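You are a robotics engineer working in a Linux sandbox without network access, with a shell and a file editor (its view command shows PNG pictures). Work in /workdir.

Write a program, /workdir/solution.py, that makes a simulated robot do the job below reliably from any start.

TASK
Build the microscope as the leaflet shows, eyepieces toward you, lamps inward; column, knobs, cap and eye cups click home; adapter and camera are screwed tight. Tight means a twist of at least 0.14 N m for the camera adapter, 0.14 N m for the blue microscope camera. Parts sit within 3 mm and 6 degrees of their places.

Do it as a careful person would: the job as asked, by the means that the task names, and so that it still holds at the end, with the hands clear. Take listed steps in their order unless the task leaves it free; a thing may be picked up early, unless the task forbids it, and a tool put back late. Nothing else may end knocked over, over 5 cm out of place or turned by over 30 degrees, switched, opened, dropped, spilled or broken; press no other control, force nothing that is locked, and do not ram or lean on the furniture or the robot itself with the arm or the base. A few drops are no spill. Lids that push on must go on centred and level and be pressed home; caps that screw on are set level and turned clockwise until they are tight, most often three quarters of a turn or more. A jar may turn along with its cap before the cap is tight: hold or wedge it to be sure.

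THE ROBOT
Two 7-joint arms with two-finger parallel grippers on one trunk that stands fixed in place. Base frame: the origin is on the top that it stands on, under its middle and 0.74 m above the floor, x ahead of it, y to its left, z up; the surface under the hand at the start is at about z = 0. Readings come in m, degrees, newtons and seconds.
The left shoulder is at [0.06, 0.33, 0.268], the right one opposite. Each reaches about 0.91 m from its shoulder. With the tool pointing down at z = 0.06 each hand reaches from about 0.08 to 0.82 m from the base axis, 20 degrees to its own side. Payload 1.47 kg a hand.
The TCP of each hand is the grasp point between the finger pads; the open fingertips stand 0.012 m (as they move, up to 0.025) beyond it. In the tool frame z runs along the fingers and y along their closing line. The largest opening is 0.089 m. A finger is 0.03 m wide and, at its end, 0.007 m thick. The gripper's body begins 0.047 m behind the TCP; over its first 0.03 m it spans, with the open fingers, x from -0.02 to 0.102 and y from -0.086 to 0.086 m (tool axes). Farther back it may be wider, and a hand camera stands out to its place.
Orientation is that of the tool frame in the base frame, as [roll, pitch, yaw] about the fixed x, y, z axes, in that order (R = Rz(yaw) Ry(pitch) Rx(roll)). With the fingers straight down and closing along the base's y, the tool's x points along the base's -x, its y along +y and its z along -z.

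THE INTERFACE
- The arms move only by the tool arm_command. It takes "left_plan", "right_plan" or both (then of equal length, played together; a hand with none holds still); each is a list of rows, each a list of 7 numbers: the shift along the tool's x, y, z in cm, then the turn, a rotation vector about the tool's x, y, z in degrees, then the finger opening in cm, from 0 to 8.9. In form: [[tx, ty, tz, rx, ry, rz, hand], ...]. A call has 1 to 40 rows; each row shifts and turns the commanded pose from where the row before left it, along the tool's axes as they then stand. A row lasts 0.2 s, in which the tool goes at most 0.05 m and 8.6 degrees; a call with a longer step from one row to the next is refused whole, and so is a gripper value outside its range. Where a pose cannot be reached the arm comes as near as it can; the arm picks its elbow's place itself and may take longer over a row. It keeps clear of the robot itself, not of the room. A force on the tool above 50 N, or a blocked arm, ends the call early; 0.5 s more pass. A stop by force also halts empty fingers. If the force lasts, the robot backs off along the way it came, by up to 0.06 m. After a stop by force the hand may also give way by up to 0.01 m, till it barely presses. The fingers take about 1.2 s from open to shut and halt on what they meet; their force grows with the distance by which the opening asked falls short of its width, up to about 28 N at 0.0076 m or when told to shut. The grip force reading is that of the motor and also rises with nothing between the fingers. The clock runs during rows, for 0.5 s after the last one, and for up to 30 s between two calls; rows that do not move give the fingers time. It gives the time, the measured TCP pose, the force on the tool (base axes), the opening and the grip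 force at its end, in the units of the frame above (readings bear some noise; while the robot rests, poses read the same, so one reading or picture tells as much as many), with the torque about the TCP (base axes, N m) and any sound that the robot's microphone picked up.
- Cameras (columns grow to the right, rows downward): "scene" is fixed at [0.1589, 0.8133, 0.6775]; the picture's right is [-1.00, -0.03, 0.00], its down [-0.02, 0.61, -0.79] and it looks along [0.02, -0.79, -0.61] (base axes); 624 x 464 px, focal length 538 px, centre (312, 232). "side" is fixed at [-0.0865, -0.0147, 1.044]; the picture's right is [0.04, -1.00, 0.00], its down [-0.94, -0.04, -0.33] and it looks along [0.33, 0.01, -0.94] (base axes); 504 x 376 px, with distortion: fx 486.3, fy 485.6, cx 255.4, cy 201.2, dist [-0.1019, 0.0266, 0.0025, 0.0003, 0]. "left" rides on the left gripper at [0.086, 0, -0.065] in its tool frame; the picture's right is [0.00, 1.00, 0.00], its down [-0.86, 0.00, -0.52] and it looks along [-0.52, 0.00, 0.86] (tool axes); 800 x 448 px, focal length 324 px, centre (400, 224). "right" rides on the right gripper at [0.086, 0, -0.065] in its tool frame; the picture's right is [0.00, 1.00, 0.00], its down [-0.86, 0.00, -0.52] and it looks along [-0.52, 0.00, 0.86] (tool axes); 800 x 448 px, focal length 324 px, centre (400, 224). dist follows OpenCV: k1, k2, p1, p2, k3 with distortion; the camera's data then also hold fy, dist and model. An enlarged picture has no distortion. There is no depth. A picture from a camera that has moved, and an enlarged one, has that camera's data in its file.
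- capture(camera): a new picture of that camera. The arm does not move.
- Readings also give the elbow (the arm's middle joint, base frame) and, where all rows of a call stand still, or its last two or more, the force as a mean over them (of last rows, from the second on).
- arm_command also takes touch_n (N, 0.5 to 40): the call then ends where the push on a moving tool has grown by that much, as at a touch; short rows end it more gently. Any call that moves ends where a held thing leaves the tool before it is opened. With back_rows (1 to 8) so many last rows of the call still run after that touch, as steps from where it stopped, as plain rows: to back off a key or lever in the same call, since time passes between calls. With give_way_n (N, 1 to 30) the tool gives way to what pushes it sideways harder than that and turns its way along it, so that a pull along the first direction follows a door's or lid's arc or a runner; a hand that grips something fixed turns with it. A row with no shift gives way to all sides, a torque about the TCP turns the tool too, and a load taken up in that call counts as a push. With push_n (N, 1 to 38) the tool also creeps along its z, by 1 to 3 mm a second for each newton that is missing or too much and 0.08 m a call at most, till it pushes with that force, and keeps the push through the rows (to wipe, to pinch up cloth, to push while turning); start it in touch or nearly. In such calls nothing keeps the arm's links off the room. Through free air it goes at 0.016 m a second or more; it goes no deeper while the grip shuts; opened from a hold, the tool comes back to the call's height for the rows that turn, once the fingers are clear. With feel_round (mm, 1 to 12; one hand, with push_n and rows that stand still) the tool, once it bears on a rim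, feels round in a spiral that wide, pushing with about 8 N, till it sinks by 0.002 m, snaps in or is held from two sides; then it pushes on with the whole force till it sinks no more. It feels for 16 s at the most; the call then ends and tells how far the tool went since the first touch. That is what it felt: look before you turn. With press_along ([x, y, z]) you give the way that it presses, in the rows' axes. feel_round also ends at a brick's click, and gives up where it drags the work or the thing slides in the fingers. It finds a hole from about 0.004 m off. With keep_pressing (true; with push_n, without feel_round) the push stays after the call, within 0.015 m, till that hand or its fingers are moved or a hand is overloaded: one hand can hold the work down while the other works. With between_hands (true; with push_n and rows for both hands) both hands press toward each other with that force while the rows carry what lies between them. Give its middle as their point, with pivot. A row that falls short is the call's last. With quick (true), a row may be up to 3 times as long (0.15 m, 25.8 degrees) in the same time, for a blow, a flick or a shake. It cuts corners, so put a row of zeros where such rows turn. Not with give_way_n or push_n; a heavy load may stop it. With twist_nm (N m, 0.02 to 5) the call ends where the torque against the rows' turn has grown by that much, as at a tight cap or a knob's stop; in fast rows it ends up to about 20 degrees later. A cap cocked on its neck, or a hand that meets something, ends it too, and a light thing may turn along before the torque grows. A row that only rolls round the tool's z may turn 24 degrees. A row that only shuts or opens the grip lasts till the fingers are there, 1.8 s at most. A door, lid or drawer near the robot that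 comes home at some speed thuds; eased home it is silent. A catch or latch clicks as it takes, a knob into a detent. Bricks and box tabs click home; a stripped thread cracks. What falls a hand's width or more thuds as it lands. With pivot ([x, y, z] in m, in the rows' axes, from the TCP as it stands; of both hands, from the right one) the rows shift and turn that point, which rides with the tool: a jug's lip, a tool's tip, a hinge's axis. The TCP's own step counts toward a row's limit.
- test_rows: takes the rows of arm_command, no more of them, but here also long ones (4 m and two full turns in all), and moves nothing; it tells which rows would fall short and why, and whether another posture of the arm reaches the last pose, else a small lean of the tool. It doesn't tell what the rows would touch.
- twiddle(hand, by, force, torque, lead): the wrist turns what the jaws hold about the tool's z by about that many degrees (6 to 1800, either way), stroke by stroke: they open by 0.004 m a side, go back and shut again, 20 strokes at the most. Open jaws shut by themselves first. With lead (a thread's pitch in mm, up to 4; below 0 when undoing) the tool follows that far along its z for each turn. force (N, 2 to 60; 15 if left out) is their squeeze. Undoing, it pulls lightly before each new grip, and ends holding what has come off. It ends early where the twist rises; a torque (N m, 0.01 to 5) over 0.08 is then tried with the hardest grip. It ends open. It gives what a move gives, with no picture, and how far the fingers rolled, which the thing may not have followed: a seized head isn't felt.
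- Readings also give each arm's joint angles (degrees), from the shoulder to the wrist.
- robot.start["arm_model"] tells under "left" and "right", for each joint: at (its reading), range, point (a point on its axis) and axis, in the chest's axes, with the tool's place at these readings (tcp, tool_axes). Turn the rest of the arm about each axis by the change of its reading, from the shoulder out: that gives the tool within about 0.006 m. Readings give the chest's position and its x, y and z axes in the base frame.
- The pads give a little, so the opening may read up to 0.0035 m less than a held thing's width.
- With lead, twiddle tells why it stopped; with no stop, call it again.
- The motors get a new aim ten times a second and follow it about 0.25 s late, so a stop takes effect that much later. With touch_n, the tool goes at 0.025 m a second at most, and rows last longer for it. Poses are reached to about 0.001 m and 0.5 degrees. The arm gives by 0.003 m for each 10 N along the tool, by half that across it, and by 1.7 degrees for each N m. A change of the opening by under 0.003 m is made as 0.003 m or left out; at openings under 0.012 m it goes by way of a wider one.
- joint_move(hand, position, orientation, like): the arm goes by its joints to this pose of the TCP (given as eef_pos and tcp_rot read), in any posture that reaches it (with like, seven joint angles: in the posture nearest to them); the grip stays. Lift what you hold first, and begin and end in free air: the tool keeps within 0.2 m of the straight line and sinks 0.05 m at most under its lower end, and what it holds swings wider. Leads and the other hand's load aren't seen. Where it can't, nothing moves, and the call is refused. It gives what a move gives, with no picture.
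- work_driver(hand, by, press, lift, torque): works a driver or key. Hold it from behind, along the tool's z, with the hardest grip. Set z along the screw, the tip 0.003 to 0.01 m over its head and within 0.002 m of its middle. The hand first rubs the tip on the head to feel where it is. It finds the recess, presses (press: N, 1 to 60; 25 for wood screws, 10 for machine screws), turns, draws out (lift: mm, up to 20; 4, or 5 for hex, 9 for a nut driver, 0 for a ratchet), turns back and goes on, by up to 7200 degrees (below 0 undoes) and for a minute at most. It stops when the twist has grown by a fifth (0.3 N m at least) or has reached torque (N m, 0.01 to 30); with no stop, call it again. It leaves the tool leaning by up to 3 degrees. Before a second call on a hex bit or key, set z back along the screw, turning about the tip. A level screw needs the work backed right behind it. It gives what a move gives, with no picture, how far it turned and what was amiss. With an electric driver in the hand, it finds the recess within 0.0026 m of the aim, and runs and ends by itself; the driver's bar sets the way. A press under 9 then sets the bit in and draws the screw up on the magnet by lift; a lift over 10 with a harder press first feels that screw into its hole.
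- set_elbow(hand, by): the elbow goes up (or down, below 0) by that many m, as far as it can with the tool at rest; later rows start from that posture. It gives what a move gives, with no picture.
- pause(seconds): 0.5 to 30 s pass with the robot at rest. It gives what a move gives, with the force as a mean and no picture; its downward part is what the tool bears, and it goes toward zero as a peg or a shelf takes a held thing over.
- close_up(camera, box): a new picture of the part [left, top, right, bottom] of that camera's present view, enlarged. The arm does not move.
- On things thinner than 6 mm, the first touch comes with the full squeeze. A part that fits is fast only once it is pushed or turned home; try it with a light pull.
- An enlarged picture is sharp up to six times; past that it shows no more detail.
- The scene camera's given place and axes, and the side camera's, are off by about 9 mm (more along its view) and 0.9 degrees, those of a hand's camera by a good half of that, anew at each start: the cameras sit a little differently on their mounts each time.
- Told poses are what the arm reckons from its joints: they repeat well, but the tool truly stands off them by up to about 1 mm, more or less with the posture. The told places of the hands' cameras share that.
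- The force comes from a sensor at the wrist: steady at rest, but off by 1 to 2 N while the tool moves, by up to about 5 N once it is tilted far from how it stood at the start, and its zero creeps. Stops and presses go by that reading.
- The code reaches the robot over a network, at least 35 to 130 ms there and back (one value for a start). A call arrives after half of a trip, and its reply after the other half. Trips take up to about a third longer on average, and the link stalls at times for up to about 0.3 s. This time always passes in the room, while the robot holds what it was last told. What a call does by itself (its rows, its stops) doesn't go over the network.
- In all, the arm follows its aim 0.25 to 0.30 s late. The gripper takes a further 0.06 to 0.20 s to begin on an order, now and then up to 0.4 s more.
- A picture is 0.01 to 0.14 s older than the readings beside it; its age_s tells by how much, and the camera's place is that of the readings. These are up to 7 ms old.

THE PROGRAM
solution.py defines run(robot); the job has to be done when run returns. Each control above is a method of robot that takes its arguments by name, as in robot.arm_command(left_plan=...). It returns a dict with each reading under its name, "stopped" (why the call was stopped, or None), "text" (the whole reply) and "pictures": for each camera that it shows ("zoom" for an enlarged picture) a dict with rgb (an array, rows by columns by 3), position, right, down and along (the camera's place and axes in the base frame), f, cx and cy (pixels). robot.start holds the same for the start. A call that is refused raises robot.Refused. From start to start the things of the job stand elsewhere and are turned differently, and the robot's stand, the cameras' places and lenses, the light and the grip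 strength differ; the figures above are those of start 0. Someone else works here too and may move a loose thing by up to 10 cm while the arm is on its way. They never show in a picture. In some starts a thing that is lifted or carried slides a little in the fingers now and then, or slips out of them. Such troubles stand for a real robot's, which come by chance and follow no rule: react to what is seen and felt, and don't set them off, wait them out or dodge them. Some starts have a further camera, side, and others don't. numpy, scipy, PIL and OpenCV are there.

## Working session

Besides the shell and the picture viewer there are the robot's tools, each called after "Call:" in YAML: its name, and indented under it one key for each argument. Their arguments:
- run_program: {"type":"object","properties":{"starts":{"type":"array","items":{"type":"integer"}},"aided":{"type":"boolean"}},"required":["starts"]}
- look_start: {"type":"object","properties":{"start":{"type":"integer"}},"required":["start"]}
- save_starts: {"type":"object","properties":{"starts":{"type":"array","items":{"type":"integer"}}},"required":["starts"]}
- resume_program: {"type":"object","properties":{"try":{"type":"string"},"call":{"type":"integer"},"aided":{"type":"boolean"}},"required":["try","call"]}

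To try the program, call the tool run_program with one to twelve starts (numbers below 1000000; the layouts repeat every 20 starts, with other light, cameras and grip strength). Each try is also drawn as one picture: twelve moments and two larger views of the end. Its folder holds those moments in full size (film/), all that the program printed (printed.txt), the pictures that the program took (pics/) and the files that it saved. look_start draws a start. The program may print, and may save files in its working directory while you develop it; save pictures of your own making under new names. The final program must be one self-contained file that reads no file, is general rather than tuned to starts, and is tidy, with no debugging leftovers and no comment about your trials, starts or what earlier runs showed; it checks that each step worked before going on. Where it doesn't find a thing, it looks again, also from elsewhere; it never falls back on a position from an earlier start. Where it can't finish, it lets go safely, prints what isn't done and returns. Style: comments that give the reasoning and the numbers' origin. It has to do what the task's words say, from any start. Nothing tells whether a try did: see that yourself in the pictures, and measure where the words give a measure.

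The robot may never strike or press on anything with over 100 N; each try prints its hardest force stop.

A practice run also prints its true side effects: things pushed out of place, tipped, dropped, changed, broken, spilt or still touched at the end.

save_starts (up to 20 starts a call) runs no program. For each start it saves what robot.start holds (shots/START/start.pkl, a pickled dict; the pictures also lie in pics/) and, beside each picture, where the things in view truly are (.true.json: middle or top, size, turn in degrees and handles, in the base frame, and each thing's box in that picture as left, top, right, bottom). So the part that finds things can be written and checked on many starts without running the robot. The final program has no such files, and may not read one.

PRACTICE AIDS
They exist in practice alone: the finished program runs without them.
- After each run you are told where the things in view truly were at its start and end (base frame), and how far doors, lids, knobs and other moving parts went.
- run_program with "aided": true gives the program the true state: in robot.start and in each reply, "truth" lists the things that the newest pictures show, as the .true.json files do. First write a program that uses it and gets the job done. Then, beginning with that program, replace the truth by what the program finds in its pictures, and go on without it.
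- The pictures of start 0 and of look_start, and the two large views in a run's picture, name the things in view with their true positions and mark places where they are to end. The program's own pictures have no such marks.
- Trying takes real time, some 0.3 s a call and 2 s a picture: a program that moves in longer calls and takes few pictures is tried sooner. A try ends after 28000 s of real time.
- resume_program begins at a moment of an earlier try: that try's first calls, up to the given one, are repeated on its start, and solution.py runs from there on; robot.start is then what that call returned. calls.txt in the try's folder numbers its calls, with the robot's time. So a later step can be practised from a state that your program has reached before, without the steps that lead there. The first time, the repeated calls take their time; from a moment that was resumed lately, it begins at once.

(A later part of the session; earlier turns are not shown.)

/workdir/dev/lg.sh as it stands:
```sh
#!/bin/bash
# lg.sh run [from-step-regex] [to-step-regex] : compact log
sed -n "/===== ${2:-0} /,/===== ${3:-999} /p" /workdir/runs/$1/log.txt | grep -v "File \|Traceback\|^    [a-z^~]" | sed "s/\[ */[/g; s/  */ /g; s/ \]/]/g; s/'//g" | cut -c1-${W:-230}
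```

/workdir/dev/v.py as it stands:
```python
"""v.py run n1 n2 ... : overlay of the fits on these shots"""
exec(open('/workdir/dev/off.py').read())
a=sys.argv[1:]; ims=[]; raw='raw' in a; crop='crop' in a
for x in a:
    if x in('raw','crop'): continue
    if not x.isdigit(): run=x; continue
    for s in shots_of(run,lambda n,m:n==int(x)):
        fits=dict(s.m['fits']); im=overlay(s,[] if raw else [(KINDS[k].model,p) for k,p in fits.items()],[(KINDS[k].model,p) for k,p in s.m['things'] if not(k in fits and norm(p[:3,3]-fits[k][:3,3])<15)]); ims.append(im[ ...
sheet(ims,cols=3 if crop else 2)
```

```bash
cd /workdir; W=170 bash dev/lg.sh 037_start2 5 6 | cut -c1-150 | awk '$1>=262' | grep -v "SEE focus" | head -150
```

```text
262 l 11 {touch_n: 11} t481 p [339.5 92.3 133.4] y180 F [0. 0.4 -2.] M [-0.03, 0.01, 0.03] w54.0 [TOUCH]
262 out off [-1.2 1.9 2.2]
262 PRINT The focus arm: it sticks 2 mm short of home.
263 l 32 {touch_n: 15} t488 p [338.7 88.8 250.5] y-180 F [0.1 0.3 -3.] M [-0.04, 0.01, 0.02] w54.0 
264 l 21 {touch_n: 15} t493 p [337.7 90.4 326.3] y180 F [0.1 0.2 -2.7] M [-0.04, 0.01, 0.02] w54.0 
265 l 3 t494 p [337.7 90.4 326.3] y180 F [0.2 0. -2.9] M [-0.01, 0.03, 0.01] w54.0 
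266 l swing t496 p [339. 172.1 329.3] y-180 F [0.1 0. -2.9] M [-0.01, 0.01, 0.02] w54.0 q [32 -31 -2 129 -1 82 -149] 
267 SEE column [267] True met [0.61, 0.34, 0.61, 0.35, 0.61] moved [0.1 -0.1 0.1 -0. 0. 0.] at [375. 90.1 20.9 0. -0.3 0.1]
268 l 5 t499 p [339. 90.1 325.8] y-180 F [0.3 0.1 -3.] M [-0.02, 0.05, 0.01] w54.0 
269 l 16 {touch_n: 6} t503 p [339.8 90.1 258.6] y-180 F [0.2 0.1 -3.] M [-0.03, 0.02, 0.02] w54.0 
270 SEE column [267, 270] True met [0.61, 0.35, 0.61, 0.35, 0.61] moved [-0. 0. 0.1 -0. 0. 0.] at [374.9 90.1 21. -0. -0.3 0.1]
270 HOLD 270 [0.89] moved [0.2 -0. 0.5 -0.1 0.4 0.]
271 l 5 {touch_n: 5} t505 p [340.1 90.2 253.2] y-180 F [0.5 0.2 -2.8] M [-0.04, 0.07, 0.02] w54.0 
276 CREEP [0.3 -0. 0.] -> [-0.5 0.2 -0.] -0.2 p [339.4 90.4 243.4] F [0.2 0.3 -2.8]
276 in off [-0.5 0.2 111.8]
277 l 40 {touch_n: 8} t516 p [340.1 90.8 209.5] y180 F [0.4 0.5 -3.3] M [-0.04, 0.05, 0.08] w54.0 [TOUCH]
278 l 32 {touch_n: 9} t517 p [340. 90.9 208.5] y180 F [0.4 0.6 -3.2] M [-0.03, 0.07, 0.09] w54.0 [TOUCH]
279 l 34 {touch_n: 11} t518 p [340.1 90.8 207.7] y180 F [0.2 0.8 -3.3] M [-0.04, 0.01, 0.07] w54.0 [TOUCH]
279 out off [-0. 0.6 76.1]
279 PRINT The focus arm: it sticks 76 mm short of home.
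280 l 14 {touch_n: 15} t521 p [341. 89.6 253.9] y-180 F [0. 0.1 -2.9] M [-0.03, -0.02, 0.02] w54.0 
281 l 20 {touch_n: 15} t526 p [338.5 90.5 325.5] y180 F [0.3 0. -2.9] M [-0.02, 0.03, 0.03] w54.0 
282 l 3 t527 p [338.5 90.5 325.6] y180 F [0.3 0. -2.9] M [-0.02, 0.04, 0.02] w54.0 
283 l swing t529 p [369.5 315.1 83.9] y-180 F [0.1 0.3 -2.9] M [-0.05, 0.02, 0.02] w54.0 q [39 -20 -40 160 -22 38 -161] 
284 HOLD 284 [0.87] moved [-0.1 -0. 0.1 -0. 0.3 -0.]
285 l 9 {touch_n: 6} t532 p [369.3 314.2 56.4] y-180 F [0.2 0.1 -2.8] M [-0.04, 0.02, 0.03] w54.0 
290 CREEP [0.1 -0.3 0.] -> [0. 0.7 0.] -0.3 p [369.2 315.2 47.4] F [0.3 0.3 -2.8]
290 in off [-0.2 0.7 1.5]
291 l 10 {touch_n: 8} t540 p [369.3 315.2 45.5] y-180 F [0. 0.4 -1.5] M [-0.05, -0.01, 0.03] w54.0 [TOUCH]
291 out off [-0.1 0.7 -0.4]
292 l 1 t541 p [369.3 315.1 45.5] y-180 F [0.1 0.2 0.5] M [-0.04, 0.02, 0.04] w65.9 
293 l 5 t542 p [368.7 314.7 115.] y-180 F [0. 0.3 0.2] M [-0.05, -0.01, 0.03] w65.9 
293 CHOSE left lean 0/0 w 54 yaw -180 to -180 0.2s
294 l 1 t544 p [368.8 314.7 115.] y180 F [0.2 0. 0.2] M [-0.01, 0.03, 0.02] w68.8 
295 l swing t545 p [369. 314.5 113.1] y-180 F [0.2 0.1 0.] M [-0.01, 0.02, 0.04] w68.8 q [40 -27 -39 158 -23 46 -159] 
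297 l 17 {touch_n: 6} t549 p [367.8 315.3 45.3] y-180 F [-0.1 0.2 0.] M [-0.04, -0.03, 0.03] w68.8 
299 l 1 t552 p [367.9 315.1 45.3] y-180 F [0.3 0.2 0.] M [-0.03, -0.11, 0.06] w54.0 
300 l 4 {touch_n: 25} t554 p [367.7 315.4 52.9] y-180 F [0.1 0.2 -3.1] M [-0.03, 0.01, 0.03] w54.0 
301 l 4 t556 p [367.2 315.1 93.1] y-180 F [0.1 0.1 -3.] M [-0.03, 0.01, 0.02] w54.0 
302 l swing t557 p [338.1 170. 329.2] y-180 F [0.5 0.3 -3.] M [-0.05, 0.08, 0.02] w54.0 q [31 -31 -1 129 -1 82 -149] 
303 SEE column [303] True met [0.62, 0.35, 0.62, 0.36, 0.62] moved [-0.2 -0. -0. -0. 0. 0.] at [374.7 90.1 21. -0. -0.3 0.1]
304 l 5 t559 p [337.8 90.5 326.6] y180 F [0.3 0.3 -2.8] M [-0.05, 0.03, 0.03] w54.0 
305 l 17 {touch_n: 6} t563 p [337.9 90.5 259.3] y-180 F [0.2 0.3 -2.9] M [-0.06, 0.02, 0.03] w54.0 
306 SEE column [303, 306] True met [0.62, 0.35, 0.61, 0.36, 0.62] moved [0. 0. -0. -0. 0. -0.] at [374.7 90. 21. -0. -0.3 0.1]
306 HOLD 306 [0.87] moved [-0.4 -0. 0.2 -0. 0.3 0.]
307 l 5 {touch_n: 5} t566 p [337.6 90.2 252.8] y-180 F [0.5 0. -2.7] M [-0.02, 0.07, 0.03] w54.0 
312 CREEP [-0.1 0.1 -0.] -> [0. -0. 0.] -0.4 p [337.8 90.1 243.2] F [0.5 0.3 -2.9]
312 in off [-0.3 0.1 111.3]
313 l 40 {touch_n: 8} t576 p [338.3 90.3 214.7] y-180 F [2. 0.3 -3.6] M [-0.05, 0.0, 0.01] w54.0 [TOUCH]
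314 l 34 {touch_n: 9} t577 p [338.4 90.5 208.] y-180 F [0.7 1.2 -2.4] M [-0.03, 0.09, -0.01] w54.0 [TOUCH]
315 l 34 {touch_n: 11} t578 p [338.4 90.4 208.1] y-180 F [0.7 1.4 -2.] M [-0.03, 0.1, -0.01] w54.0 [TOUCH]
315 out off [0.4 0.3 76.4]
315 PRINT The focus arm: it sticks 76 mm short of home.
316 l 14 {touch_n: 15} t582 p [336.3 90.3 251.9] y-180 F [0.2 0. -3.] M [0.0, 0.03, 0.03] w54.0 
317 l 21 {touch_n: 15} t586 p [338.2 90.4 326.1] y-180 F [0.2 0.1 -2.9] M [-0.03, 0.02, 0.03] w54.0 
318 l 3 t588 p [338.2 90.4 326.1] y-180 F [0.2 0.1 -2.8] M [-0.03, 0.01, 0.03] w54.0 
319 l swing t590 p [338.3 169.7 329.6] y-180 F [0.1 0.3 -2.9] M [-0.07, 0.0, 0.02] w54.0 q [32 -31 -2 129 -1 82 -149] 
320 SEE column [320] True met [0.62, 0.37, 0.62, 0.37, 0.31] moved [0.3 -0.2 0.1 -0. 0. -0.] at [374.9 89.8 21.1 -0. -0.2 0.1]
321 l 5 t593 p [337.2 90.8 326.8] y-180 F [0.3 0.3 -2.7] M [-0.05, 0.05, 0.03] w54.0 
322 l 17 {touch_n: 6} t597 p [338.3 90.6 259.] y-180 F [0. 0.2 -3.1] M [-0.03, 0.0, 0.04] w54.0 
323 SEE column [320, 323] True met [0.62, 0.37, 0.62, 0.36, 0.3] moved [-0. 0. 0.1 -0. 0. -0.] at [374.8 89.8 21.1 -0. -0.2 0.1]
323 HOLD 323 [0.89] moved [-0. -0. 0.2 -0. 0.1 0.]
324 l 5 {touch_n: 5} t599 p [338.5 89.5 252.9] y-180 F [0.1 0.2 -2.8] M [-0.04, 0.01, 0.03] w54.0 
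329 CREEP [0.5 -0.5 0.] -> [0. 0.1 -0.] -0.4 p [338. 90.1 243.6] F [0.1 0.3 -2.8]
329 in off [0.3 0.2 111.8]
330 l 40 {touch_n: 8} t608 p [338.1 90.2 239.8] y-180 F [0.1 0.7 -3.1] M [-0.03, 0.05, 0.05] w54.0 [TOUCH]
331 l 4 t610 p [338. 90.3 244.4] y-180 F [0.4 0.3 -2.7] M [-0.05, 0.06, 0.02] w54.0 
333 CREEP [1.3 0.2 0.] -> [0.1 0.2 0.] 0.3 p [336.8 90.3 243.4] F [0.3 0.4 -3.1]
334 l 40 {touch_n: 8} t615 p [338. 90.5 223.7] y-180 F [1.7 0.4 -1.6] M [-0.01, 0.03, -0.03] w54.0 [TOUCH]
335 l 37 {touch_n: 9} t616 p [338.1 90.4 223.6] y-180 F [1.2 0.8 -2.] M [0.0, 0.04, -0.03] w54.0 [TOUCH]
336 l 37 {touch_n: 11} t618 p [338.1 90.4 223.5] y-180 F [1. 1.2 -2.] M [-0.03, 0.06, -0.02] w54.0 [TOUCH]
336 out off [0.3 0.4 91.7]
336 PRINT The focus arm: it sticks 92 mm short of home.
337 l 10 {touch_n: 15} t620 p [337.5 88.6 253.] y-180 F [0.4 0.4 -2.7] M [-0.06, 0.06, 0.03] w54.0 
338 l 21 {touch_n: 15} t625 p [336.9 90.5 327.2] y-180 F [0.3 0.3 -3.] M [-0.05, 0.04, 0.03] w54.0 
339 l 3 t626 p [336.8 90.5 327.1] y-180 F [0.2 0.4 -3.] M [-0.06, 0.04, 0.03] w54.0 
340 l swing t628 p [368.3 315.4 84.] y-180 F [0.1 0.2 -2.8] M [-0.03, 0.01, 0.03] w54.0 q [39 -20 -39 160 -21 38 -161] 
341 HOLD 341 [0.89] moved [0.2 -0. 0.3 -0. -0.2 -0.]
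342 l 9 {touch_n: 6} t630 p [367.5 315. 56.3] y-180 F [0.4 0.1 -2.7] M [-0.02, 0.07, 0.03] w54.0 
347 CREEP [-0.2 -0. 0.] -> [0.4 -0.3 0.] -0.3 p [368.1 314.7 47.6] F [0.4 0.4 -2.8]
347 in off [0.5 -0.6 1.8]
348 l 10 {touch_n: 8} t639 p [368.1 314.9 45.3] y-180 F [0.1 0.3 -1.9] M [-0.07, 0.08, 0.02] w54.0 [TOUCH]
348 out off [0.5 -0.4 -0.5]
349 l 1 t640 p [368.3 314.9 45.4] y-180 F [0.5 0.2 0.2] M [-0.04, 0.08, 0.03] w65.9 
350 l 5 t642 p [368.2 314.5 115.2] y-180 F [0.2 0.1 0.2] M [-0.03, 0.03, 0.03] w65.9 
350 CHOSE left lean 0/0 w 54 yaw -180 to -180 0.2s
351 l 1 t643 p [368.3 314.6 115.2] y-180 F [0.2 0.1 0.2] M [-0.03, 0.03, 0.03] w68.8 
352 l swing t644 p [369.3 315.4 113.2] y-180 F [0. 0.1 0.1] M [-0.03, -0.02, 0.03] w68.8 q [40 -27 -40 157 -23 46 -159] 
354 l 16 {touch_n: 6} t648 p [368.4 314.6 45.] y-180 F [0.1 0.2 0.2] M [-0.04, 0.02, 0.04] w68.8 
356 l 1 t652 p [368.3 314.6 45.] y-180 F [-1.2 0.4 2.9] M [-0.1, 0.18, 0.03] w54.0 
357 l 4 {touch_n: 25} t653 p [367.9 315.1 52.5] y-180 F [0.3 0.2 -2.9] M [-0.03, 0.03, 0.03] w54.0 
358 l 4 t655 p [367.5 315. 93.2] y-180 F [0.2 0.1 -2.9] M [-0.02, 0.02, 0.03] w54.0 
359 l swing t657 p [338.7 170.1 329.] y-180 F [0.3 -0.1 -3.5] M [0.0, 0.04, 0.03] w54.0 q [31 -31 -1 128 0 82 -150] 
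360 SEE column [360] True met [0.62, 0.36, 0.62, 0.33, 0.3] moved [0. 0.5 -0.1 -0. 0. 0.1] at [374.7 90.2 21.1 -0.1 -0.2 0.1]
361 l 5 t659 p [337.5 90.5 326.3] y-180 F [0. 0.3 -2.9] M [-0.05, -0.01, 0.03] w54.0 
362 l 17 {touch_n: 6} t663 p [338.4 90.7 258.7] y-180 F [0.2 0.2 -2.7] M [-0.03, 0.03, 0.03] w54.0 
363 SEE column [360, 363] True met [0.61, 0.36, 0.62, 0.33, 0.61] moved [0. 0. -0. -0. 0. -0.] at [374.6 90.2 21.1 -0.1 -0.2 0.1]
363 HOLD 363 [0.37, 0.89] moved [0.3 -0. 4.3 -0. -2.2 -0.]
364 l 3 {touch_n: 5} t665 p [338.5 90.9 256.7] y180 F [0. 0.4 -2.8] M [-0.07, -0.02, 0.03] w54.0 
369 CREEP [-0.4 0.5 -0.] -> [-0.1 -0.9 0.] -0.1 p [338.8 89.5 247.3] F [0.1 0.3 -2.8]
369 in off [0.1 -1.1 112.1]
370 l 40 {touch_n: 8} t674 p [338.8 90.4 243.] y180 F [-0.3 1.5 -3.1] M [0.0, 0.03, 0.08] w54.0 [TOUCH]
371 l 4 t676 p [338.9 90.1 247.7] y180 F [0. 0.2 -2.7] M [-0.03, -0.01, 0.02] w54.0 
373 CREEP [1.4 0.6 0.] -> [0.2 -0.4 0.] -0.2 p [337.7 89.1 246.6] F [0. 0.2 -2.9]
374 l 40 {touch_n: 8} t681 p [338.5 90.1 231.2] y180 F [1.8 0.9 -1.5] M [-0.05, -0.02, 0.03] w54.0 [TOUCH]
375 l 39 {touch_n: 9} t682 p [338.4 90. 230.9] y180 F [1.2 0.9 -2.4] M [-0.04, 0.05, 0.01] w54.0 [TOUCH]
376 l 38 {touch_n: 11} t683 p [338.5 90.2 230.8] y180 F [0.8 1. -2.6] M [-0.03, 0.05, 0.01] w54.0 [TOUCH]
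376 out off [-0.2 -0.1 95.6]
376 PRINT The focus arm: it sticks 96 mm short of home.
377 l 9 {touch_n: 15} t686 p [337.3 90.4 256.2] y180 F [0.2 0. -2.9] M [-0.01, 0.02, 0.03] w54.0 
378 l 20 {touch_n: 15} t690 p [338.5 90.7 326.9] y180 F [0.3 0.1 -3.] M [-0.02, 0.04, 0.03] w54.0 
379 l 3 t691 p [338.5 90.7 326.9] y180 F [0.3 0. -3.] M [-0.01, 0.04, 0.02] w54.0 
380 l swing t694 p [339. 169.9 333.7] y180 F [0.1 0.1 -2.8] M [-0.02, 0.0, 0.03] w54.0 q [30 -29 -1 126 1 85 -151] 
381 SEE column [381] True met [0.63, 0.27, 0.63, 0.29, 0.63] moved [-0.4 -0.1 0.3 -0.1 0.1 -0.6] at [374. 89.9 21.4 -0.1 -0.1 -0.4]
382 l 5 t697 p [338.8 92.1 329.8] y180 F [0.3 0.1 -2.8] M [-0.03, 0.03, 0.03] w54.0 
383 l 16 {touch_n: 6} t700 p [338.7 90.6 263.6] y180 F [0.1 0.3 -2.7] M [-0.04, 0.01, 0.03] w54.0 
384 SEE column [381, 384] True met [0.66, 0.61, 0.65, 0.26, 0.25] moved [-0.2 0.2 0.3 -0.1 0.1 -0.1] at [373.5 89.9 21.7 -0.2 -0. -0.5]
384 HOLD 384 [0.87] moved [0.3 0. 0.2 -0. -0.9 0.]
385 l 5 {touch_n: 5} t703 p [338.5 90.5 257.7] y180 F [0.2 -0.1 -2.6] M [0.01, 0.02, 0.02] w54.0 
390 CREEP [-0.3 -0.5 0.] -> [-0. 0.2 -0.] 0.1 p [338.8 91.2 248.4] F [0.2 0.1 -2.8]
390 in off [-0. 0.2 112.1]
391 l 40 {touch_n: 8} t714 p [339.6 90.7 216.1] y180 F [2.5 -0.1 -3.9] M [-0.05, 0.08, 0.02] w54.0 [TOUCH]
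392 l 34 {touch_n: 9} t719 p [339.7 90.7 143.6] y180 F [4.8 -0.4 -2.4] M [0.01, -0.01, 0.01] w54.0 [TOUCH]
393 l 16 {touch_n: 11} t721 p [339.4 90.8 141.8] y180 F [4.8 -0.4 -3.5] M [-0.02, -0.12, 0.02] w54.0 [TOUCH]
393 out off [0.7 0.3 5.6]
393 PRINT The focus arm: it sticks 6 mm short of home.
394 l 31 {touch_n: 15} t728 p [337.2 91. 258.9] y180 F [0.1 -0.1 -3.] M [0.01, 0.0, 0.02] w54.0 [heard: pop]
395 l 20 {touch_n: 15} t732 p [338.5 92.2 329.1] y180 F [0.3 0.2 -3.] M [-0.05, 0.04, 0.03] w54.0 
396 l 3 t734 p [338.4 92.2 329.1] y180 F [0.3 0.3 -3.] M [-0.05, 0.04, 0.03] w54.0 
397 l swing t735 p [369.8 315.5 87.2] y-179 F [0.3 0.3 -3.] M [-0.06, 0.02, 0.04] w54.0 q [40 -18 -39 156 -16 43 -164] 
398 HOLD 398 [0.91] moved [0.1 -0. -0. -0. -0.3 -0.]
399 l 9 {touch_n: 6} t738 p [368.8 314.5 60.8] y-180 F [0.1 0. -2.6] M [-0.01, 0.0, 0.03] w54.0 
404 CREEP [-0.4 -0.3 0.] -> [0.2 -0.5 0.] -0.1 p [369.4 314.3 51.2] F [0.1 0.1 -2.8]
404 in off [0.2 -0.6 1.9]
405 l 10 {touch_n: 8} t747 p [369.3 314.3 48.5] y-180 F [0. 0.1 -2.5] M [-0.03, -0.01, 0.03] w54.0 [TOUCH]
405 out off [0. -0.6 -0.9]
406 l 1 t748 p [369.4 314.3 48.6] y-180 F [0.1 0.1 0.2] M [-0.03, 0.01, 0.03] w65.9 
407 l 5 t749 p [369.6 315. 118.9] y-180 F [0.1 0.2 0.1] M [-0.04, 0.0, 0.04] w65.9 
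407 CHOSE left lean 0/0 w 54 yaw -179 to 180 0.2s
408 l 1 t751 p [369.6 315. 118.8] y-180 F [0.2 0.3 0.2] M [-0.05, 0.02, 0.04] w68.8 
409 l swing t752 p [369.8 315.5 113.3] y-180 F [0.4 -0.3 0.5] M [0.02, 0.06, 0.04] w68.8 q [40 -26 -40 157 -23 46 -159] 
411 l 17 {touch_n: 6} t756 p [366.9 313.9 43.6] y-179 F [0.2 0.1 0.2] M [-0.02, 0.04, 0.03] w68.8 
413 l 1 t760 p [367. 314. 43.9] y-179 F [0.5 0.2 0.1] M [-0.04, 0.04, 0.05] w54.0 
414 l 4 {touch_n: 25} t761 p [366.7 314.4 51.9] y-179 F [0.2 0.2 -3.1] M [-0.03, 0.03, 0.03] w54.0 
415 l 4 t763 p [367. 314.3 92.] y-179 F [0.1 0.1 -2.7] M [-0.01, 0.01, 0.03] w54.0 
416 l swing t765 p [339. 171.9 328.8] y180 F [0.4 0.1 -3.2] M [-0.02, 0.05, 0.02] w54.0 q [31 -31 -1 128 0 82 -150] 
417 SEE column [417] True met [0.68, 0.68, 0.68, 0.36, 0.28] moved [1.1 -0.4 0.4 -0. 0. 0.1] at [374.6 89.5 22.1 -0.2 0. -0.4]
418 l 5 t767 p [338.5 90.8 327.3] y179 F [0.2 0. -2.9] M [0.0, 0.03, 0.03] w54.0 
419 l 17 {touch_n: 6} t771 p [339.1 90.4 260.2] y180 F [0.1 0. -2.8] M [-0.02, 0.02, 0.03] w54.0 
420 SEE column [417, 420] True met [0.69, 0.35, 0.69, 0.36, 0.69] moved [-0.2 0.1 0.3 -0. 0. 0.] at [374.3 89.6 22.5 -0.2 0. -0.3]
```

```bash
cd /workdir; W=190 bash dev/lg.sh 037_start2 15 17 | cut -c1-190 | head -150
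```

```text
937 ===== 15 left eyepiece real 3357
937 CHOSE left lean 0/36 w 30 yaw 0 to 1 2.2s
938 l 3 t1780 p [375. 104.8 173.5] y89 F [-6. -0.1 7.7] M [-0.01, 0.4, 0.15] w20.0 
939 l 3 t1781 p [375. 104.8 173.5] y89 F [-5.3 -0.3 4.7] M [-0.05, 0.35, 0.14] w20.0 
940 l 3 t1782 p [374.9 104.8 173.5] y89 F [-2.2 -1.5 0.9] M [-0.07, 0.33, 0.08] w20.0 
941 l 3 t1783 p [374.9 104.8 173.6] y89 F [-0.6 -0.2 0.5] M [-0.06, 0.31, 0.06] w20.0 
942 l 1 t1784 p [374.9 104.8 173.5] y87 F [-0.1 -0.1 -0.2] M [-0.07, 0.06, 0.01] w39.6 
943 l 4 t1786 p [375.3 156.6 188.5] y89 F [-0.2 0.1 -0.4] M [-0.1, 0.05, 0.01] w39.6 
944 r swing t1789 p [428.9 -360.6 400.3] y0 F [0. 0. 1.] M [-0.01, 0.02, 0.03] w0.0 q [-3 -19 -2 108 -1 91 -4] 
945 l 1 t1790 p [375.3 156.7 188.4] y89 F [-0.2 0. -0.3] M [-0.09, 0.05, 0.01] w43.7 
946 l 8 t1793 p [375.3 157.1 348.3] y89 F [-0.1 0.3 0.] M [-0.06, 0.05, -0.01] w43.7 
947 l swing t1795 p [286.2 3. 346.1] y54 F [-0.2 -0.4 -0.1] M [-0.01, -0.02, 0.0] w43.7 q [35 -13 0 116 34 88 82] 
948 l swing t1796 p [198.1 -149.4 120.1] y0 F [-0.2 -0.3 -0.4] M [0.04, -0.04, 0.03] w43.7 q [72 13 2 119 -1 48 74] 
949 SEE eyepiece [949] True met [0.99] moved [-0.7 0.8 -0.8 0.1 -0.4 0.] at [197.6 -148.3 4.2 0.1 -0.4 0.1]
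950 l 16 {touch_n: 6} t1800 p [197.5 -148.3 51.3] y-0 F [-0.2 -0.3 -0.2] M [0.03, -0.05, 0.02] w43.7 
951 SEE eyepiece [951] True met [0.99] moved [-0.5 0.2 -0.8 -0.2 -0.1 -0.1] at [197.1 -148.1 3.4 -0.1 -0.6 0.]
951 SEE eyepiece [949, 951] True met [0.99] moved [-0.1 -0.1 -0.1 0. 0.1 0.] at [197. -148.2 3.3 -0.1 -0.5 0.]
952 l 3 t1802 p [196.4 -148.1 50.2] y-0 F [-0.1 -0.3 -0.2] M [0.04, -0.02, 0.02] w43.7 
953 l 1 t1803 p [196.4 -148.1 50.2] y-0 F [-0.2 -0.3 -0.1] M [0.06, -0.04, 0.02] w30.0 
954 l 9 {touch_n: 25} t1806 p [196.6 -147.8 78.5] y-0 F [-0.2 -0.2 -0.5] M [0.03, -0.04, 0.02] w30.0 
955 l 4 t1808 p [196.2 -148.1 118.2] y-0 F [-0.2 -0.4 -0.7] M [0.04, -0.04, 0.02] w30.0 
956 l swing t1809 p [162.7 -14.9 322.5] y-6 F [0. -0.4 -0.7] M [0.08, -0.02, 0.05] w30.0 q [93 -20 -5 123 -23 85 88] [LIKE [98. -21. -9. 123. -24. 85. 89.]]
957 l swing t1811 p [129.3 118.4 321.8] y2 F [-0.1 -0.4 -0.6] M [0.07, -0.01, 0.04] w30.0 q [138 -53 -16 144 -41 111 126] [LIKE [147. -55. -20. 143. -43. 115. 130.]]
958 r 1 t1812 p [429.2 -360.4 400.6] y0 F [0. -0.2 1.] M [0.02, 0.02, 0.02] w40.0 
959 r swing t1815 p [372.4 18.9 188.4] y-89 F [-0.5 -0.3 0.7] M [-0.04, 0.05, -0.02] w40.0 q [16 -1 10 149 105 63 32] [LIKE [26. -1. 0. 149. 105. 63. 32.]]
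961 r 14 {touch_n: 4} t1818 p [374.5 72. 173.8] y-91 F [-0.7 -0.4 0.7] M [-0.04, 0.04, -0.06] w40.0 
962 r 1 t1820 p [374. 72. 173.8] y-91 F [-2.3 -0.5 1.] M [-0.03, 0.01, 0.0] w20.0 
963 r 3 t1821 p [374.1 72. 173.8] y-91 F [-4.3 -1.6 3.4] M [-0.08, 0.03, 0.0] w20.0 
964 r 3 t1822 p [374.2 72.1 173.8] y-91 F [-6.6 -3.1 6.3] M [-0.08, 0.06, 0.03] w20.0 
965 r 3 t1823 p [374.2 72.1 173.8] y-91 F [-7.4 -4. 8.6] M [-0.09, 0.08, 0.05] w20.0 
966 r 3 t1824 p [374.3 72.1 173.7] y-90 F [-9.1 -3.4 10.8] M [-0.03, 0.12, 0.06] w20.0 
967 r 3 t1826 p [374.4 72. 173.6] y-90 F [-9.2 -2.2 12.3] M [-0.01, 0.16, 0.06] w20.0 
968 r 3 t1827 p [374.4 72. 173.6] y-90 F [-9.1 -2. 12.4] M [-0.02, 0.17, 0.09] w20.0 
969 r 3 t1828 p [374.4 72. 173.6] y-90 F [-10.8 -2.7 13.1] M [0.02, 0.17, 0.07] w20.0 
970 r 3 t1829 p [374.4 72. 173.6] y-90 F [-10.2 -0.7 12.6] M [0.02, 0.18, 0.06] w20.0 
971 r 3 {push_n: 17.33367598540595, keep_pressing: True} t1830 p [374.5 72. 173.6] y-90 F [-10.7 -1.4 14.6] M [0.02, 0.23, 0.09] w20.0 q [19 7 14 142 112 59 29] 
972 SEE microscope head [972] True met [0.86] moved [0.6 0.4 -0.5 0. -0. 0.] at [262.8 91.1 122.2 -0. -1.1 1.5]
973 l 3 t1832 p [132.3 119.3 319.8] y1 F [-0.3 -0.2 -0.5] M [0.04, -0.02, 0.04] w30.0 S[10 1 -14] 
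974 l 17 {touch_n: 6} t1836 p [172.2 120.1 265.2] y2 F [0. -0.4 -0.8] M [0.07, -0.04, 0.05] w30.0 S[10 1 -14] 
975 SEE microscope head [972, 975] True met [0.74, 0.39, 0.49, 0.27, 0.28, 0.21, 0.19, 0.14, 0.15, 0.15, 0.18] moved [-0. 0. -0.2 -0. -0. 0.] at [262.8 91.1 122.1 -0. -1.1 1.5]
975 HOLD 975 [0.92] moved [0. -0. 0.3 -0. -0. -0.]
976 l 5 {touch_n: 5} t1840 p [176.5 119.8 260.1] y2 F [-0.3 -0.2 -0.5] M [0.04, -0.03, 0.03] w30.0 S[10 1 -14] 
981 CREEP [0.5 -0.2 0.4] -> [-0.2 0.1 -0.2] 1.0 p [180.4 120.2 253.1] F [0. -0.3 -0.6]
981 in off [-0.4 0.2 24.]
982 l 27 {touch_n: 5} t1852 p [194.5 120.7 233.4] y2 F [0. -0.3 -0.9] M [0.05, -0.04, 0.04] w30.0 S[10 1 -13] [TOUCH]
982 out off [-0.6 0.4 -0.2]
983 l 1 t1853 p [194.4 120.7 233.4] y2 F [-0.1 -0.2 -0.5] M [0.04, -0.06, 0.03] w41.4 S[10 1 -14] 
984 l 5 t1854 p [153.3 119.8 290.2] y2 F [-0.1 -0.3 -0.1] M [0.05, -0.02, 0.05] w41.4 S[10 1 -13] 
985 SEE microscope head [985] True met [0.83, 0.84, 0.34, 0.34, 0.32, 0.2, 0.18, 0.15, 0.17, 0.15, 0.19] moved [1.7 0.4 -0.8 -0. -0. -0.7] at [264.2 90.9 121.8 -0.1 -1.1 0.8]
985 SEE eyepiece [985] True met [0.95] moved [1.1 0. -0.8 -0.1 -0.3 -0.] at [223.6 121.6 195.9 0.3 -36.4 1.4]
985 FIT None [-0.4 0.1 0.8 0.3 -0.2 0.6] head 1.3 0.2
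985 ===== 16 right eyepiece real 3535
985 CHOSE left lean 0/36 w 30 yaw 0 to 1 0.6s
986 r 3 t1857 p [374.5 72. 173.5] y-90 F [-7.6 1.2 9.6] M [0.11, 0.2, 0.0] w20.0 
987 r 3 t1858 p [374.4 72. 173.5] y-90 F [-5.2 2.4 6.7] M [0.15, 0.15, 0.05] w20.0 
988 r 3 t1859 p [374.4 72.1 173.5] y-90 F [-5.1 1.1 5.2] M [0.19, 0.12, 0.08] w20.0 
989 r 3 t1861 p [374.4 72. 173.5] y-90 F [-2.5 2.5 2.2] M [0.23, 0.08, 0.11] w20.0 
990 r 3 t1862 p [374.3 72.1 173.5] y-90 F [-1.1 1.8 3.] M [0.21, 0.07, 0.17] w20.0 
991 r 3 t1863 p [374.2 72.1 173.5] y-90 F [-1. 1.9 3.1] M [0.19, 0.07, 0.17] w20.0 
992 r 3 t1864 p [374.2 72.1 173.5] y-90 F [-0.3 2.7 0.9] M [0.21, 0.02, 0.15] w20.0 
993 r 3 t1865 p [374.2 72.1 173.6] y-90 F [-0.4 0.1 0.6] M [0.2, 0.02, 0.15] w20.0 
994 r 1 t1866 p [374.1 72.2 173.6] y-91 F [-0.4 -0.4 0.4] M [0.0, 0.05, -0.01] w39.6 [heard: pop]
995 r 4 t1868 p [372.5 18.8 187.7] y-88 F [-0.5 -0.3 0.4] M [0.0, 0.05, -0.02] w39.6 
996 r swing t1871 p [429.6 -360.8 400.6] y0 F [0.1 0. 0.9] M [-0.02, 0.03, 0.02] w39.6 q [-2 -19 -2 108 -1 92 -4] 
997 l 1 t1872 p [153.5 119.8 289.9] y2 F [0. -0.2 0.] M [0.05, 0.0, 0.04] w44.8 
998 l swing t1874 p [176.4 -48.1 287.9] y-3 F [0. -0.4 -0.2] M [0.09, -0.04, 0.06] w44.8 q [85 -14 4 125 -29 77 96] 
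999 l swing t1876 p [198.5 -215.7 119.8] y-0 F [-0.3 -0.1 -0.3] M [0.01, -0.08, 0.02] w44.8 q [58 26 20 103 -10 54 83] 
1000 SEE eyepiece [1000] True met [0.98] moved [0.2 1.3 -1. -0.3 -0.3 0.] at [198.4 -213.9 4. -0.3 -0.3 0.]
1001 l 16 {touch_n: 6} t1880 p [198.5 -213.7 51.3] y-0 F [-0.4 -0.3 0.] M [0.04, -0.07, 0.03] w44.8 
1002 SEE eyepiece [1002] True met [0.97] moved [-1.3 -0.2 -0.7 0.3 -0.3 0.1] at [197.1 -214.1 3.3 -0.1 -0.6 0.1]
1002 SEE eyepiece [1000, 1002] True met [0.75, 0.57, 0.59, 0.44, 0.45] moved [0.8 0.3 0.4 0.3 -0.4 0.1] at [197.9 -213.8 3.7 0.2 -1.1 0.3]
1003 l 3 t1882 p [197.3 -213.8 50.5] y0 F [0. -0.4 -0.2] M [0.04, -0.02, 0.02] w44.8 
1004 l 1 t1883 p [197.3 -213.8 50.5] y0 F [0.1 -0.3 -0.1] M [0.02, -0.01, 0.02] w30.0 
1005 l 9 {touch_n: 25} t1885 p [197.5 -213.8 78.4] y0 F [-0.1 -0.5 -0.9] M [0.06, -0.05, 0.02] w30.0 
1006 l 4 t1888 p [196.9 -214.2 118.2] y0 F [0. -0.1 -0.8] M [0.01, -0.01, 0.02] w30.0 
1007 l swing t1889 p [164.6 -77.4 322.] y-5 F [0. -0.4 -0.9] M [0.07, -0.03, 0.03] w30.0 q [75 -11 12 115 -21 79 87] 
1008 l swing t1890 p [132.6 58.9 321.7] y1 F [0. -0.3 -0.8] M [0.05, -0.03, 0.04] w30.0 q [100 -39 4 141 -33 88 107] [LIKE [105. -39. 0. 140. -35. 90. 109.]]
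1009 r 1 t1891 p [429.6 -360. 400.2] y0 F [0.2 -0.1 0.8] M [0.0, 0.05, 0.02] w39.6 
1010 r swing t1893 p [400.8 -170.9 400.4] y-10 F [0.1 -0.3 0.7] M [-0.05, 0.02, 0.01] w39.6 q [-1 -15 -3 115 46 100 18] 
1011 r swing t1895 p [372.2 19. 188.1] y-90 F [-0.4 -0.2 0.5] M [-0.02, 0.06, -0.01] w39.6 q [13 -1 12 149 105 64 32] [LIKE [26. -1. 0. 149. 105. 63. 32.]]
1013 r 14 {touch_n: 4} t1899 p [375.2 71.9 173.9] y-90 F [-0.4 -0.3 0.5] M [-0.01, 0.05, -0.01] w39.6 
1014 r 1 t1900 p [371.9 72.4 173.6] y-88 F [-5.4 -1.5 1.4] M [0.01, -0.13, 0.13] w20.0 
1015 r 3 t1901 p [372.8 72.4 173.5] y-89 F [-6.2 -1.8 4.] M [-0.02, -0.01, 0.14] w20.0 
1016 r 3 t1902 p [373.3 72.5 173.5] y-89 F [-7.3 -2.5 6.5] M [-0.04, 0.08, 0.12] w20.0 
1017 r 3 t1903 p [373.6 72.6 173.6] y-89 F [-7.7 -3.1 8.6] M [-0.05, 0.14, 0.11] w20.0 
1018 r 3 t1905 p [373.9 72.4 173.5] y-89 F [-7.8 -2.1 10.2] M [-0.04, 0.21, 0.1] w20.0 
1019 r 3 t1906 p [374.5 72.2 173.4] y-90 F [-9.5 -3.1 12.9] M [0.0, 0.32, 0.09] w20.0 
1020 r 3 t1907 p [374.6 72. 173.3] y-90 F [-8.3 -1.3 12.] M [0.08, 0.33, 0.08] w20.0 
1021 r 3 t1908 p [374.6 71.9 173.3] y-90 F [-8.3 -1.5 12.1] M [0.09, 0.33, 0.09] w20.0 
1022 r 3 t1909 p [374.8 71.8 173.2] y-90 F [-9.7 -1.7 12.7] M [0.12, 0.36, 0.05] w20.0 
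1023 r 3 {push_n: 16.993299632783835, keep_pressing: True} t1910 p [374.9 71.8 173.2] y-90 F [-10.6 -2.2 14.9] M [0.1, 0.39, 0.05] w20.0 q [17 7 16 142 111 59 29] 
1024 SEE microscope head [1024] False met [0.19, 0.15, 0.19, 0.16, 0.23, 0.39, 0.16, 0.29, 0.21, 0.16, 0.19] moved [-0. -0. 0. -0. 0. 0.] at [264.2 90.9 122.5 -0.1 -1.1 0.8]
1025 r 3 t1913 p [374.6 71.7 173.2] y-90 F [-7.7 -0.4 10.] M [0.16, 0.33, 0.13] w20.0 
1026 r 3 t1914 p [374.3 71.6 173.3] y-90 F [-7.1 0.4 7.9] M [0.19, 0.26, 0.12] w20.0 
1027 r 3 t1915 p [373.5 71.5 173.1] y-89 F [-6. 1.3 5.1] M [0.24, 0.09, 0.13] w20.0 
1028 r 3 t1917 p [373. 71.6 173.2] y-88 F [-5.2 0.6 2.9] M [0.23, -0.03, 0.16] w20.0 
1029 r 3 t1918 p [372.4 71.8 173.2] y-87 F [-4.5 0.9 2.2] M [0.21, -0.17, 0.12] w20.0 
1030 r 3 t1919 p [372.3 71.8 173.2] y-87 F [-4.5 0.9 2.2] M [0.2, -0.17, 0.13] w20.0 
1031 r 3 t1920 p [371.7 71.8 173.3] y-87 F [-3.3 1.8 0.3] M [0.23, -0.3, 0.14] w20.0 
1032 r 3 t1921 p [371.5 72. 173.3] y-87 F [-3.1 0.5 0.3] M [0.17, -0.32, 0.19] w20.0 
1033 r 1 t1922 p [372.8 70.8 173.3] y-90 F [-0.5 -0.1 0.2] M [0.01, 0.06, -0.01] w39.6 
1034 r 4 t1924 p [372.5 18.8 188.2] y-90 F [-0.6 0. 0.3] M [0.01, 0.05, -0.05] w39.6 
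1035 r 7 t1926 p [372. 19.1 308.1] y-90 F [-0.4 -0.1 0.2] M [0.02, 0.06, -0.01] w39.6 
1036 r swing t1929 p [429.2 -360.5 400.4] y-0 F [-0.1 -0.1 0.7] M [0.01, 0.02, 0.02] w39.6 q [-3 -19 -2 108 0 91 -4] 
1037 l swing t1932 p [301.3 -20. 277.1] y90 F [-0.3 -0.4 -0.7] M [0.09, -0.13, 0.03] w30.0 q [64 13 0 92 -14 103 154] 
1039 l swing t1934 p [230.2 50.1 377.2] y90 F [-0.2 -0.3 -0.7] M [0.06, -0.13, 0.04] w30.0 q [49 -5 18 97 -11 116 154] 
1040 l 4 t1936 p [229.5 50.3 339.6] y90 F [-0.2 -0.2 -0.7] M [0.05, -0.12, 0.04] w30.0 
1042 REFUSED joint_move was refused: it found no way there; nothing moved
1043 l 5 t1938 p [230.4 50.6 420.] y90 F [-0.3 -0.3 -0.9] M [0.08, -0.15, 0.03] w30.0 
1044 REFUSED joint_move was refused: it found no way there; nothing moved
1045 l swing t1942 p [251.8 118.7 497.4] y16 F [-0.3 -0.1 -0.8] M [-0.01, -0.07, 0.02] w30.0 q [13 -24 20 91 11 117 52] 
1046 l swing t1945 p [274. 188.4 277.1] y-45 F [0. -0.1 -0.8] M [-0.02, 0.03, 0.01] w30.0 q [-12 -84 20 165 45 78 -52] 
1047 SEE base [1038, 1041, 1047] True met [0.4, 0.42, 0.25, 0.32, 0.38] moved [-0.8 2.1 -0. 0. -0. -1.2] at [261.1 92.7 24.1 -0. -0.3 -1.6]
1047 SEE microscope head [1038, 1041, 1047] False met [0.13, 0.13, 0.14, 0.13, 0.13, 0.23, 0.13, 0.23, 0.12, 0.15, 0.1] moved [0. 0. 0. -0. -0. -0.] at [263.4 93. 122.5 -0.1 -1.1 -0.4]
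1047 PRINT The right eyepiece: the head isnt where it was.
1048 l 3 t1950 p [273.9 188.1 277.3] y-45 F [-0.1 0. -0.9] M [-0.03, 0.02, 0.01] w30.0 
1049 l 4 t1952 p [273.7 188.5 317.5] y-45 F [-0.2 -0.1 -0.7] M [-0.01, 0.0, 0.01] w30.0 
1050 REFUSED joint_move was refused: it found no way there; nothing moved
1051 l 4 t1954 p [274.6 188.4 357.3] y-45 F [-0.3 -0.2 -1.] M [-0.01, -0.02, 0.03] w30.0 
1052 REFUSED joint_move was refused: it found no way there; nothing moved
1053 l 5 t1956 p [274.1 188.2 437.1] y-45 F [-0.1 -0.1 -1.1] M [-0.03, 0.01, 0.01] w30.0 
1054 REFUSED joint_move was refused: it found no way there; nothing moved
1055 REFUSED joint_move was refused: it found no way there; nothing moved
1056 l 4 t1958 p [274. 187.9 477.1] y-45 F [0. 0.1 -1.1] M [-0.04, 0.0, 0.0] w30.0 
1057 REFUSED joint_move was refused: it found no way there; nothing moved
1057 PRINT The right eyepiece: no free way for the left hand.
1058 l 3 t1960 p [274. 187.9 477.] y-45 F [-0.2 0.1 -1.] M [-0.04, -0.02, 0.0] w30.0 
1059 l swing t1964 p [197.5 -213.7 150.5] y0 F [-0.1 0.1 -0.6] M [-0.01, -0.04, 0.03] w30.0 q [58 22 20 102 -10 57 83] 
1060 l 4 t1965 p [197.5 -213.9 112.1] y0 F [-0.5 -0.1 -0.7] M [0.0, -0.09, 0.02] w30.0 
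1061 HOLD 1061 [0.92] moved [0.5 -0. 0.4 -0. -0.2 0.]
1062 l 10 {touch_n: 6} t1968 p [197.2 -214. 84.2] y0 F [-0.2 0. -1.1] M [-0.01, -0.06, 0.03] w30.0 
1067 CREEP [0.4 0. 0.] -> [-0.1 0.1 0.] 0.1 p [196.7 -213.9 75.] F [-0.1 -0.2 -0.9]
1067 in off [0.5 0.1 24.1]
1068 l 24 {touch_n: 5} t1980 p [197.1 -214.6 50.6] y0 F [-0.1 0.6 0.4] M [-0.05, -0.01, 0.03] w30.0 [TOUCH]
1068 out off [0.4 -0.7 -0.3]
1069 l 1 t1981 p [196.9 -213.7 50.4] y0 F [-0.2 0. -0.5] M [-0.02, -0.05, 0.04] w41.4 
1070 l 5 t1982 p [197.3 -214.1 120.7] y0 F [-0.4 0. -0.4] M [-0.01, -0.06, 0.02] w41.4 
1070 CHOSE left lean 1/36 w 30 yaw 30 to 35 0.9s
1071 l 1 t1985 p [197.3 -214. 120.4] y0 F [-0.4 0. -0.2] M [-0.01, -0.07, 0.02] w44.8 
1072 l swing t1986 p [197.4 -213.6 118.7] y30 F [-0.4 0. -0.5] M [-0.02, -0.07, 0.03] w44.8 q [59 25 19 104 -12 53 114] 
1073 SEE eyepiece [1073] True met [0.98] moved [-0.2 -0.9 -0.3 0. 0.1 0.] at [197.7 -214.7 3.4 0.2 -0.9 0.3]
1074 l 16 {touch_n: 6} t1990 p [196.6 -215.3 50.4] y30 F [-0.2 0.2 -0.5] M [-0.04, -0.04, 0.03] w44.8 
1075 SEE eyepiece [1075] True met [0.98] moved [-0.8 -0.2 -0.4 -0. 0.2 0.] at [196.9 -214.8 3.1 0.2 -0.7 0.3]
1075 SEE eyepiece [1073, 1075] True met [0.98] moved [0.8 0.3 0.6 0.1 -0.1 0.] at [197.6 -214.6 3.7 0.3 -0.8 0.3]
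1076 l 3 t1992 p [197.2 -214.6 51.] y30 F [-0.1 0.1 -0.3] M [-0.02, -0.03, 0.02] w44.8 
1077 l 1 t1993 p [197.1 -214.6 51.1] y30 F [-0.2 0.5 -0.2] M [-0.03, -0.04, 0.02] w29.6 
1078 l 9 {touch_n: 25} t1995 p [197.3 -215. 78.8] y30 F [0.1 -0.2 -0.7] M [0.02, 0.0, 0.03] w29.6 
1079 l 4 t1998 p [197. -214.9 119.3] y30 F [-0.4 -0.1 -1.] M [0.01, -0.08, 0.03] w29.6 
1080 l swing t2000 p [162.6 -76.9 322.3] y27 F [-0.1 -0.3 -0.8] M [0.05, -0.04, 0.04] w29.6 q [75 -11 12 115 -21 80 117] 
1081 l swing t2001 p [129.4 62.8 322.4] y35 F [-0.4 0.2 -0.7] M [-0.02, -0.05, 0.01] w29.6 q [100 -41 4 141 -33 88 136] [LIKE [106. -40. 0. 141. -35. 90. 139.]]
```

```bash
cd /workdir; python3 dev/v.py 037_start2 985 1012 1024 1038 1041 1047; sed -n 985,1030p runs/037_start2/calls.txt | cut -c1-160 | head -30; ls runs/037_start2/film
```

```text
985 1854.4 s close_up
986 1857.1 s arm_command
987 1858.2 s arm_command
988 1859.4 s arm_command
989 1860.6 s arm_command
990 1861.7 s arm_command
991 1862.9 s arm_command
992 1864.1 s arm_command
993 1865.2 s arm_command
994 1866.4 s arm_command
995 1867.8 s arm_command
996 1870.8 s joint_move
997 1872.1 s arm_command
998 1874.1 s joint_move
999 1875.6 s joint_move
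1000 1875.7 s close_up
1001 1879.5 s arm_command
1002 1879.6 s close_up
1003 1881.6 s arm_command
1004 1883.0 s arm_command
1005 1885.3 s arm_command
1006 1887.5 s arm_command
1007 1889.1 s joint_move
1008 1890.4 s joint_move
1009 1891.2 s arm_command
1010 1893.2 s joint_move
1011 1895.1 s joint_move
1012 1895.1 s close_up
1013 1898.6 s arm_command
1014 1899.9 s arm_command
00_0s.png
01_68s.png
02_158s.png
03_220s.png
04_345s.png
05_533s.png
06_814s.png
07_1067s.png
08_1346s.png
09_1587s.png
10_1956s.png
11_2386s.png
```

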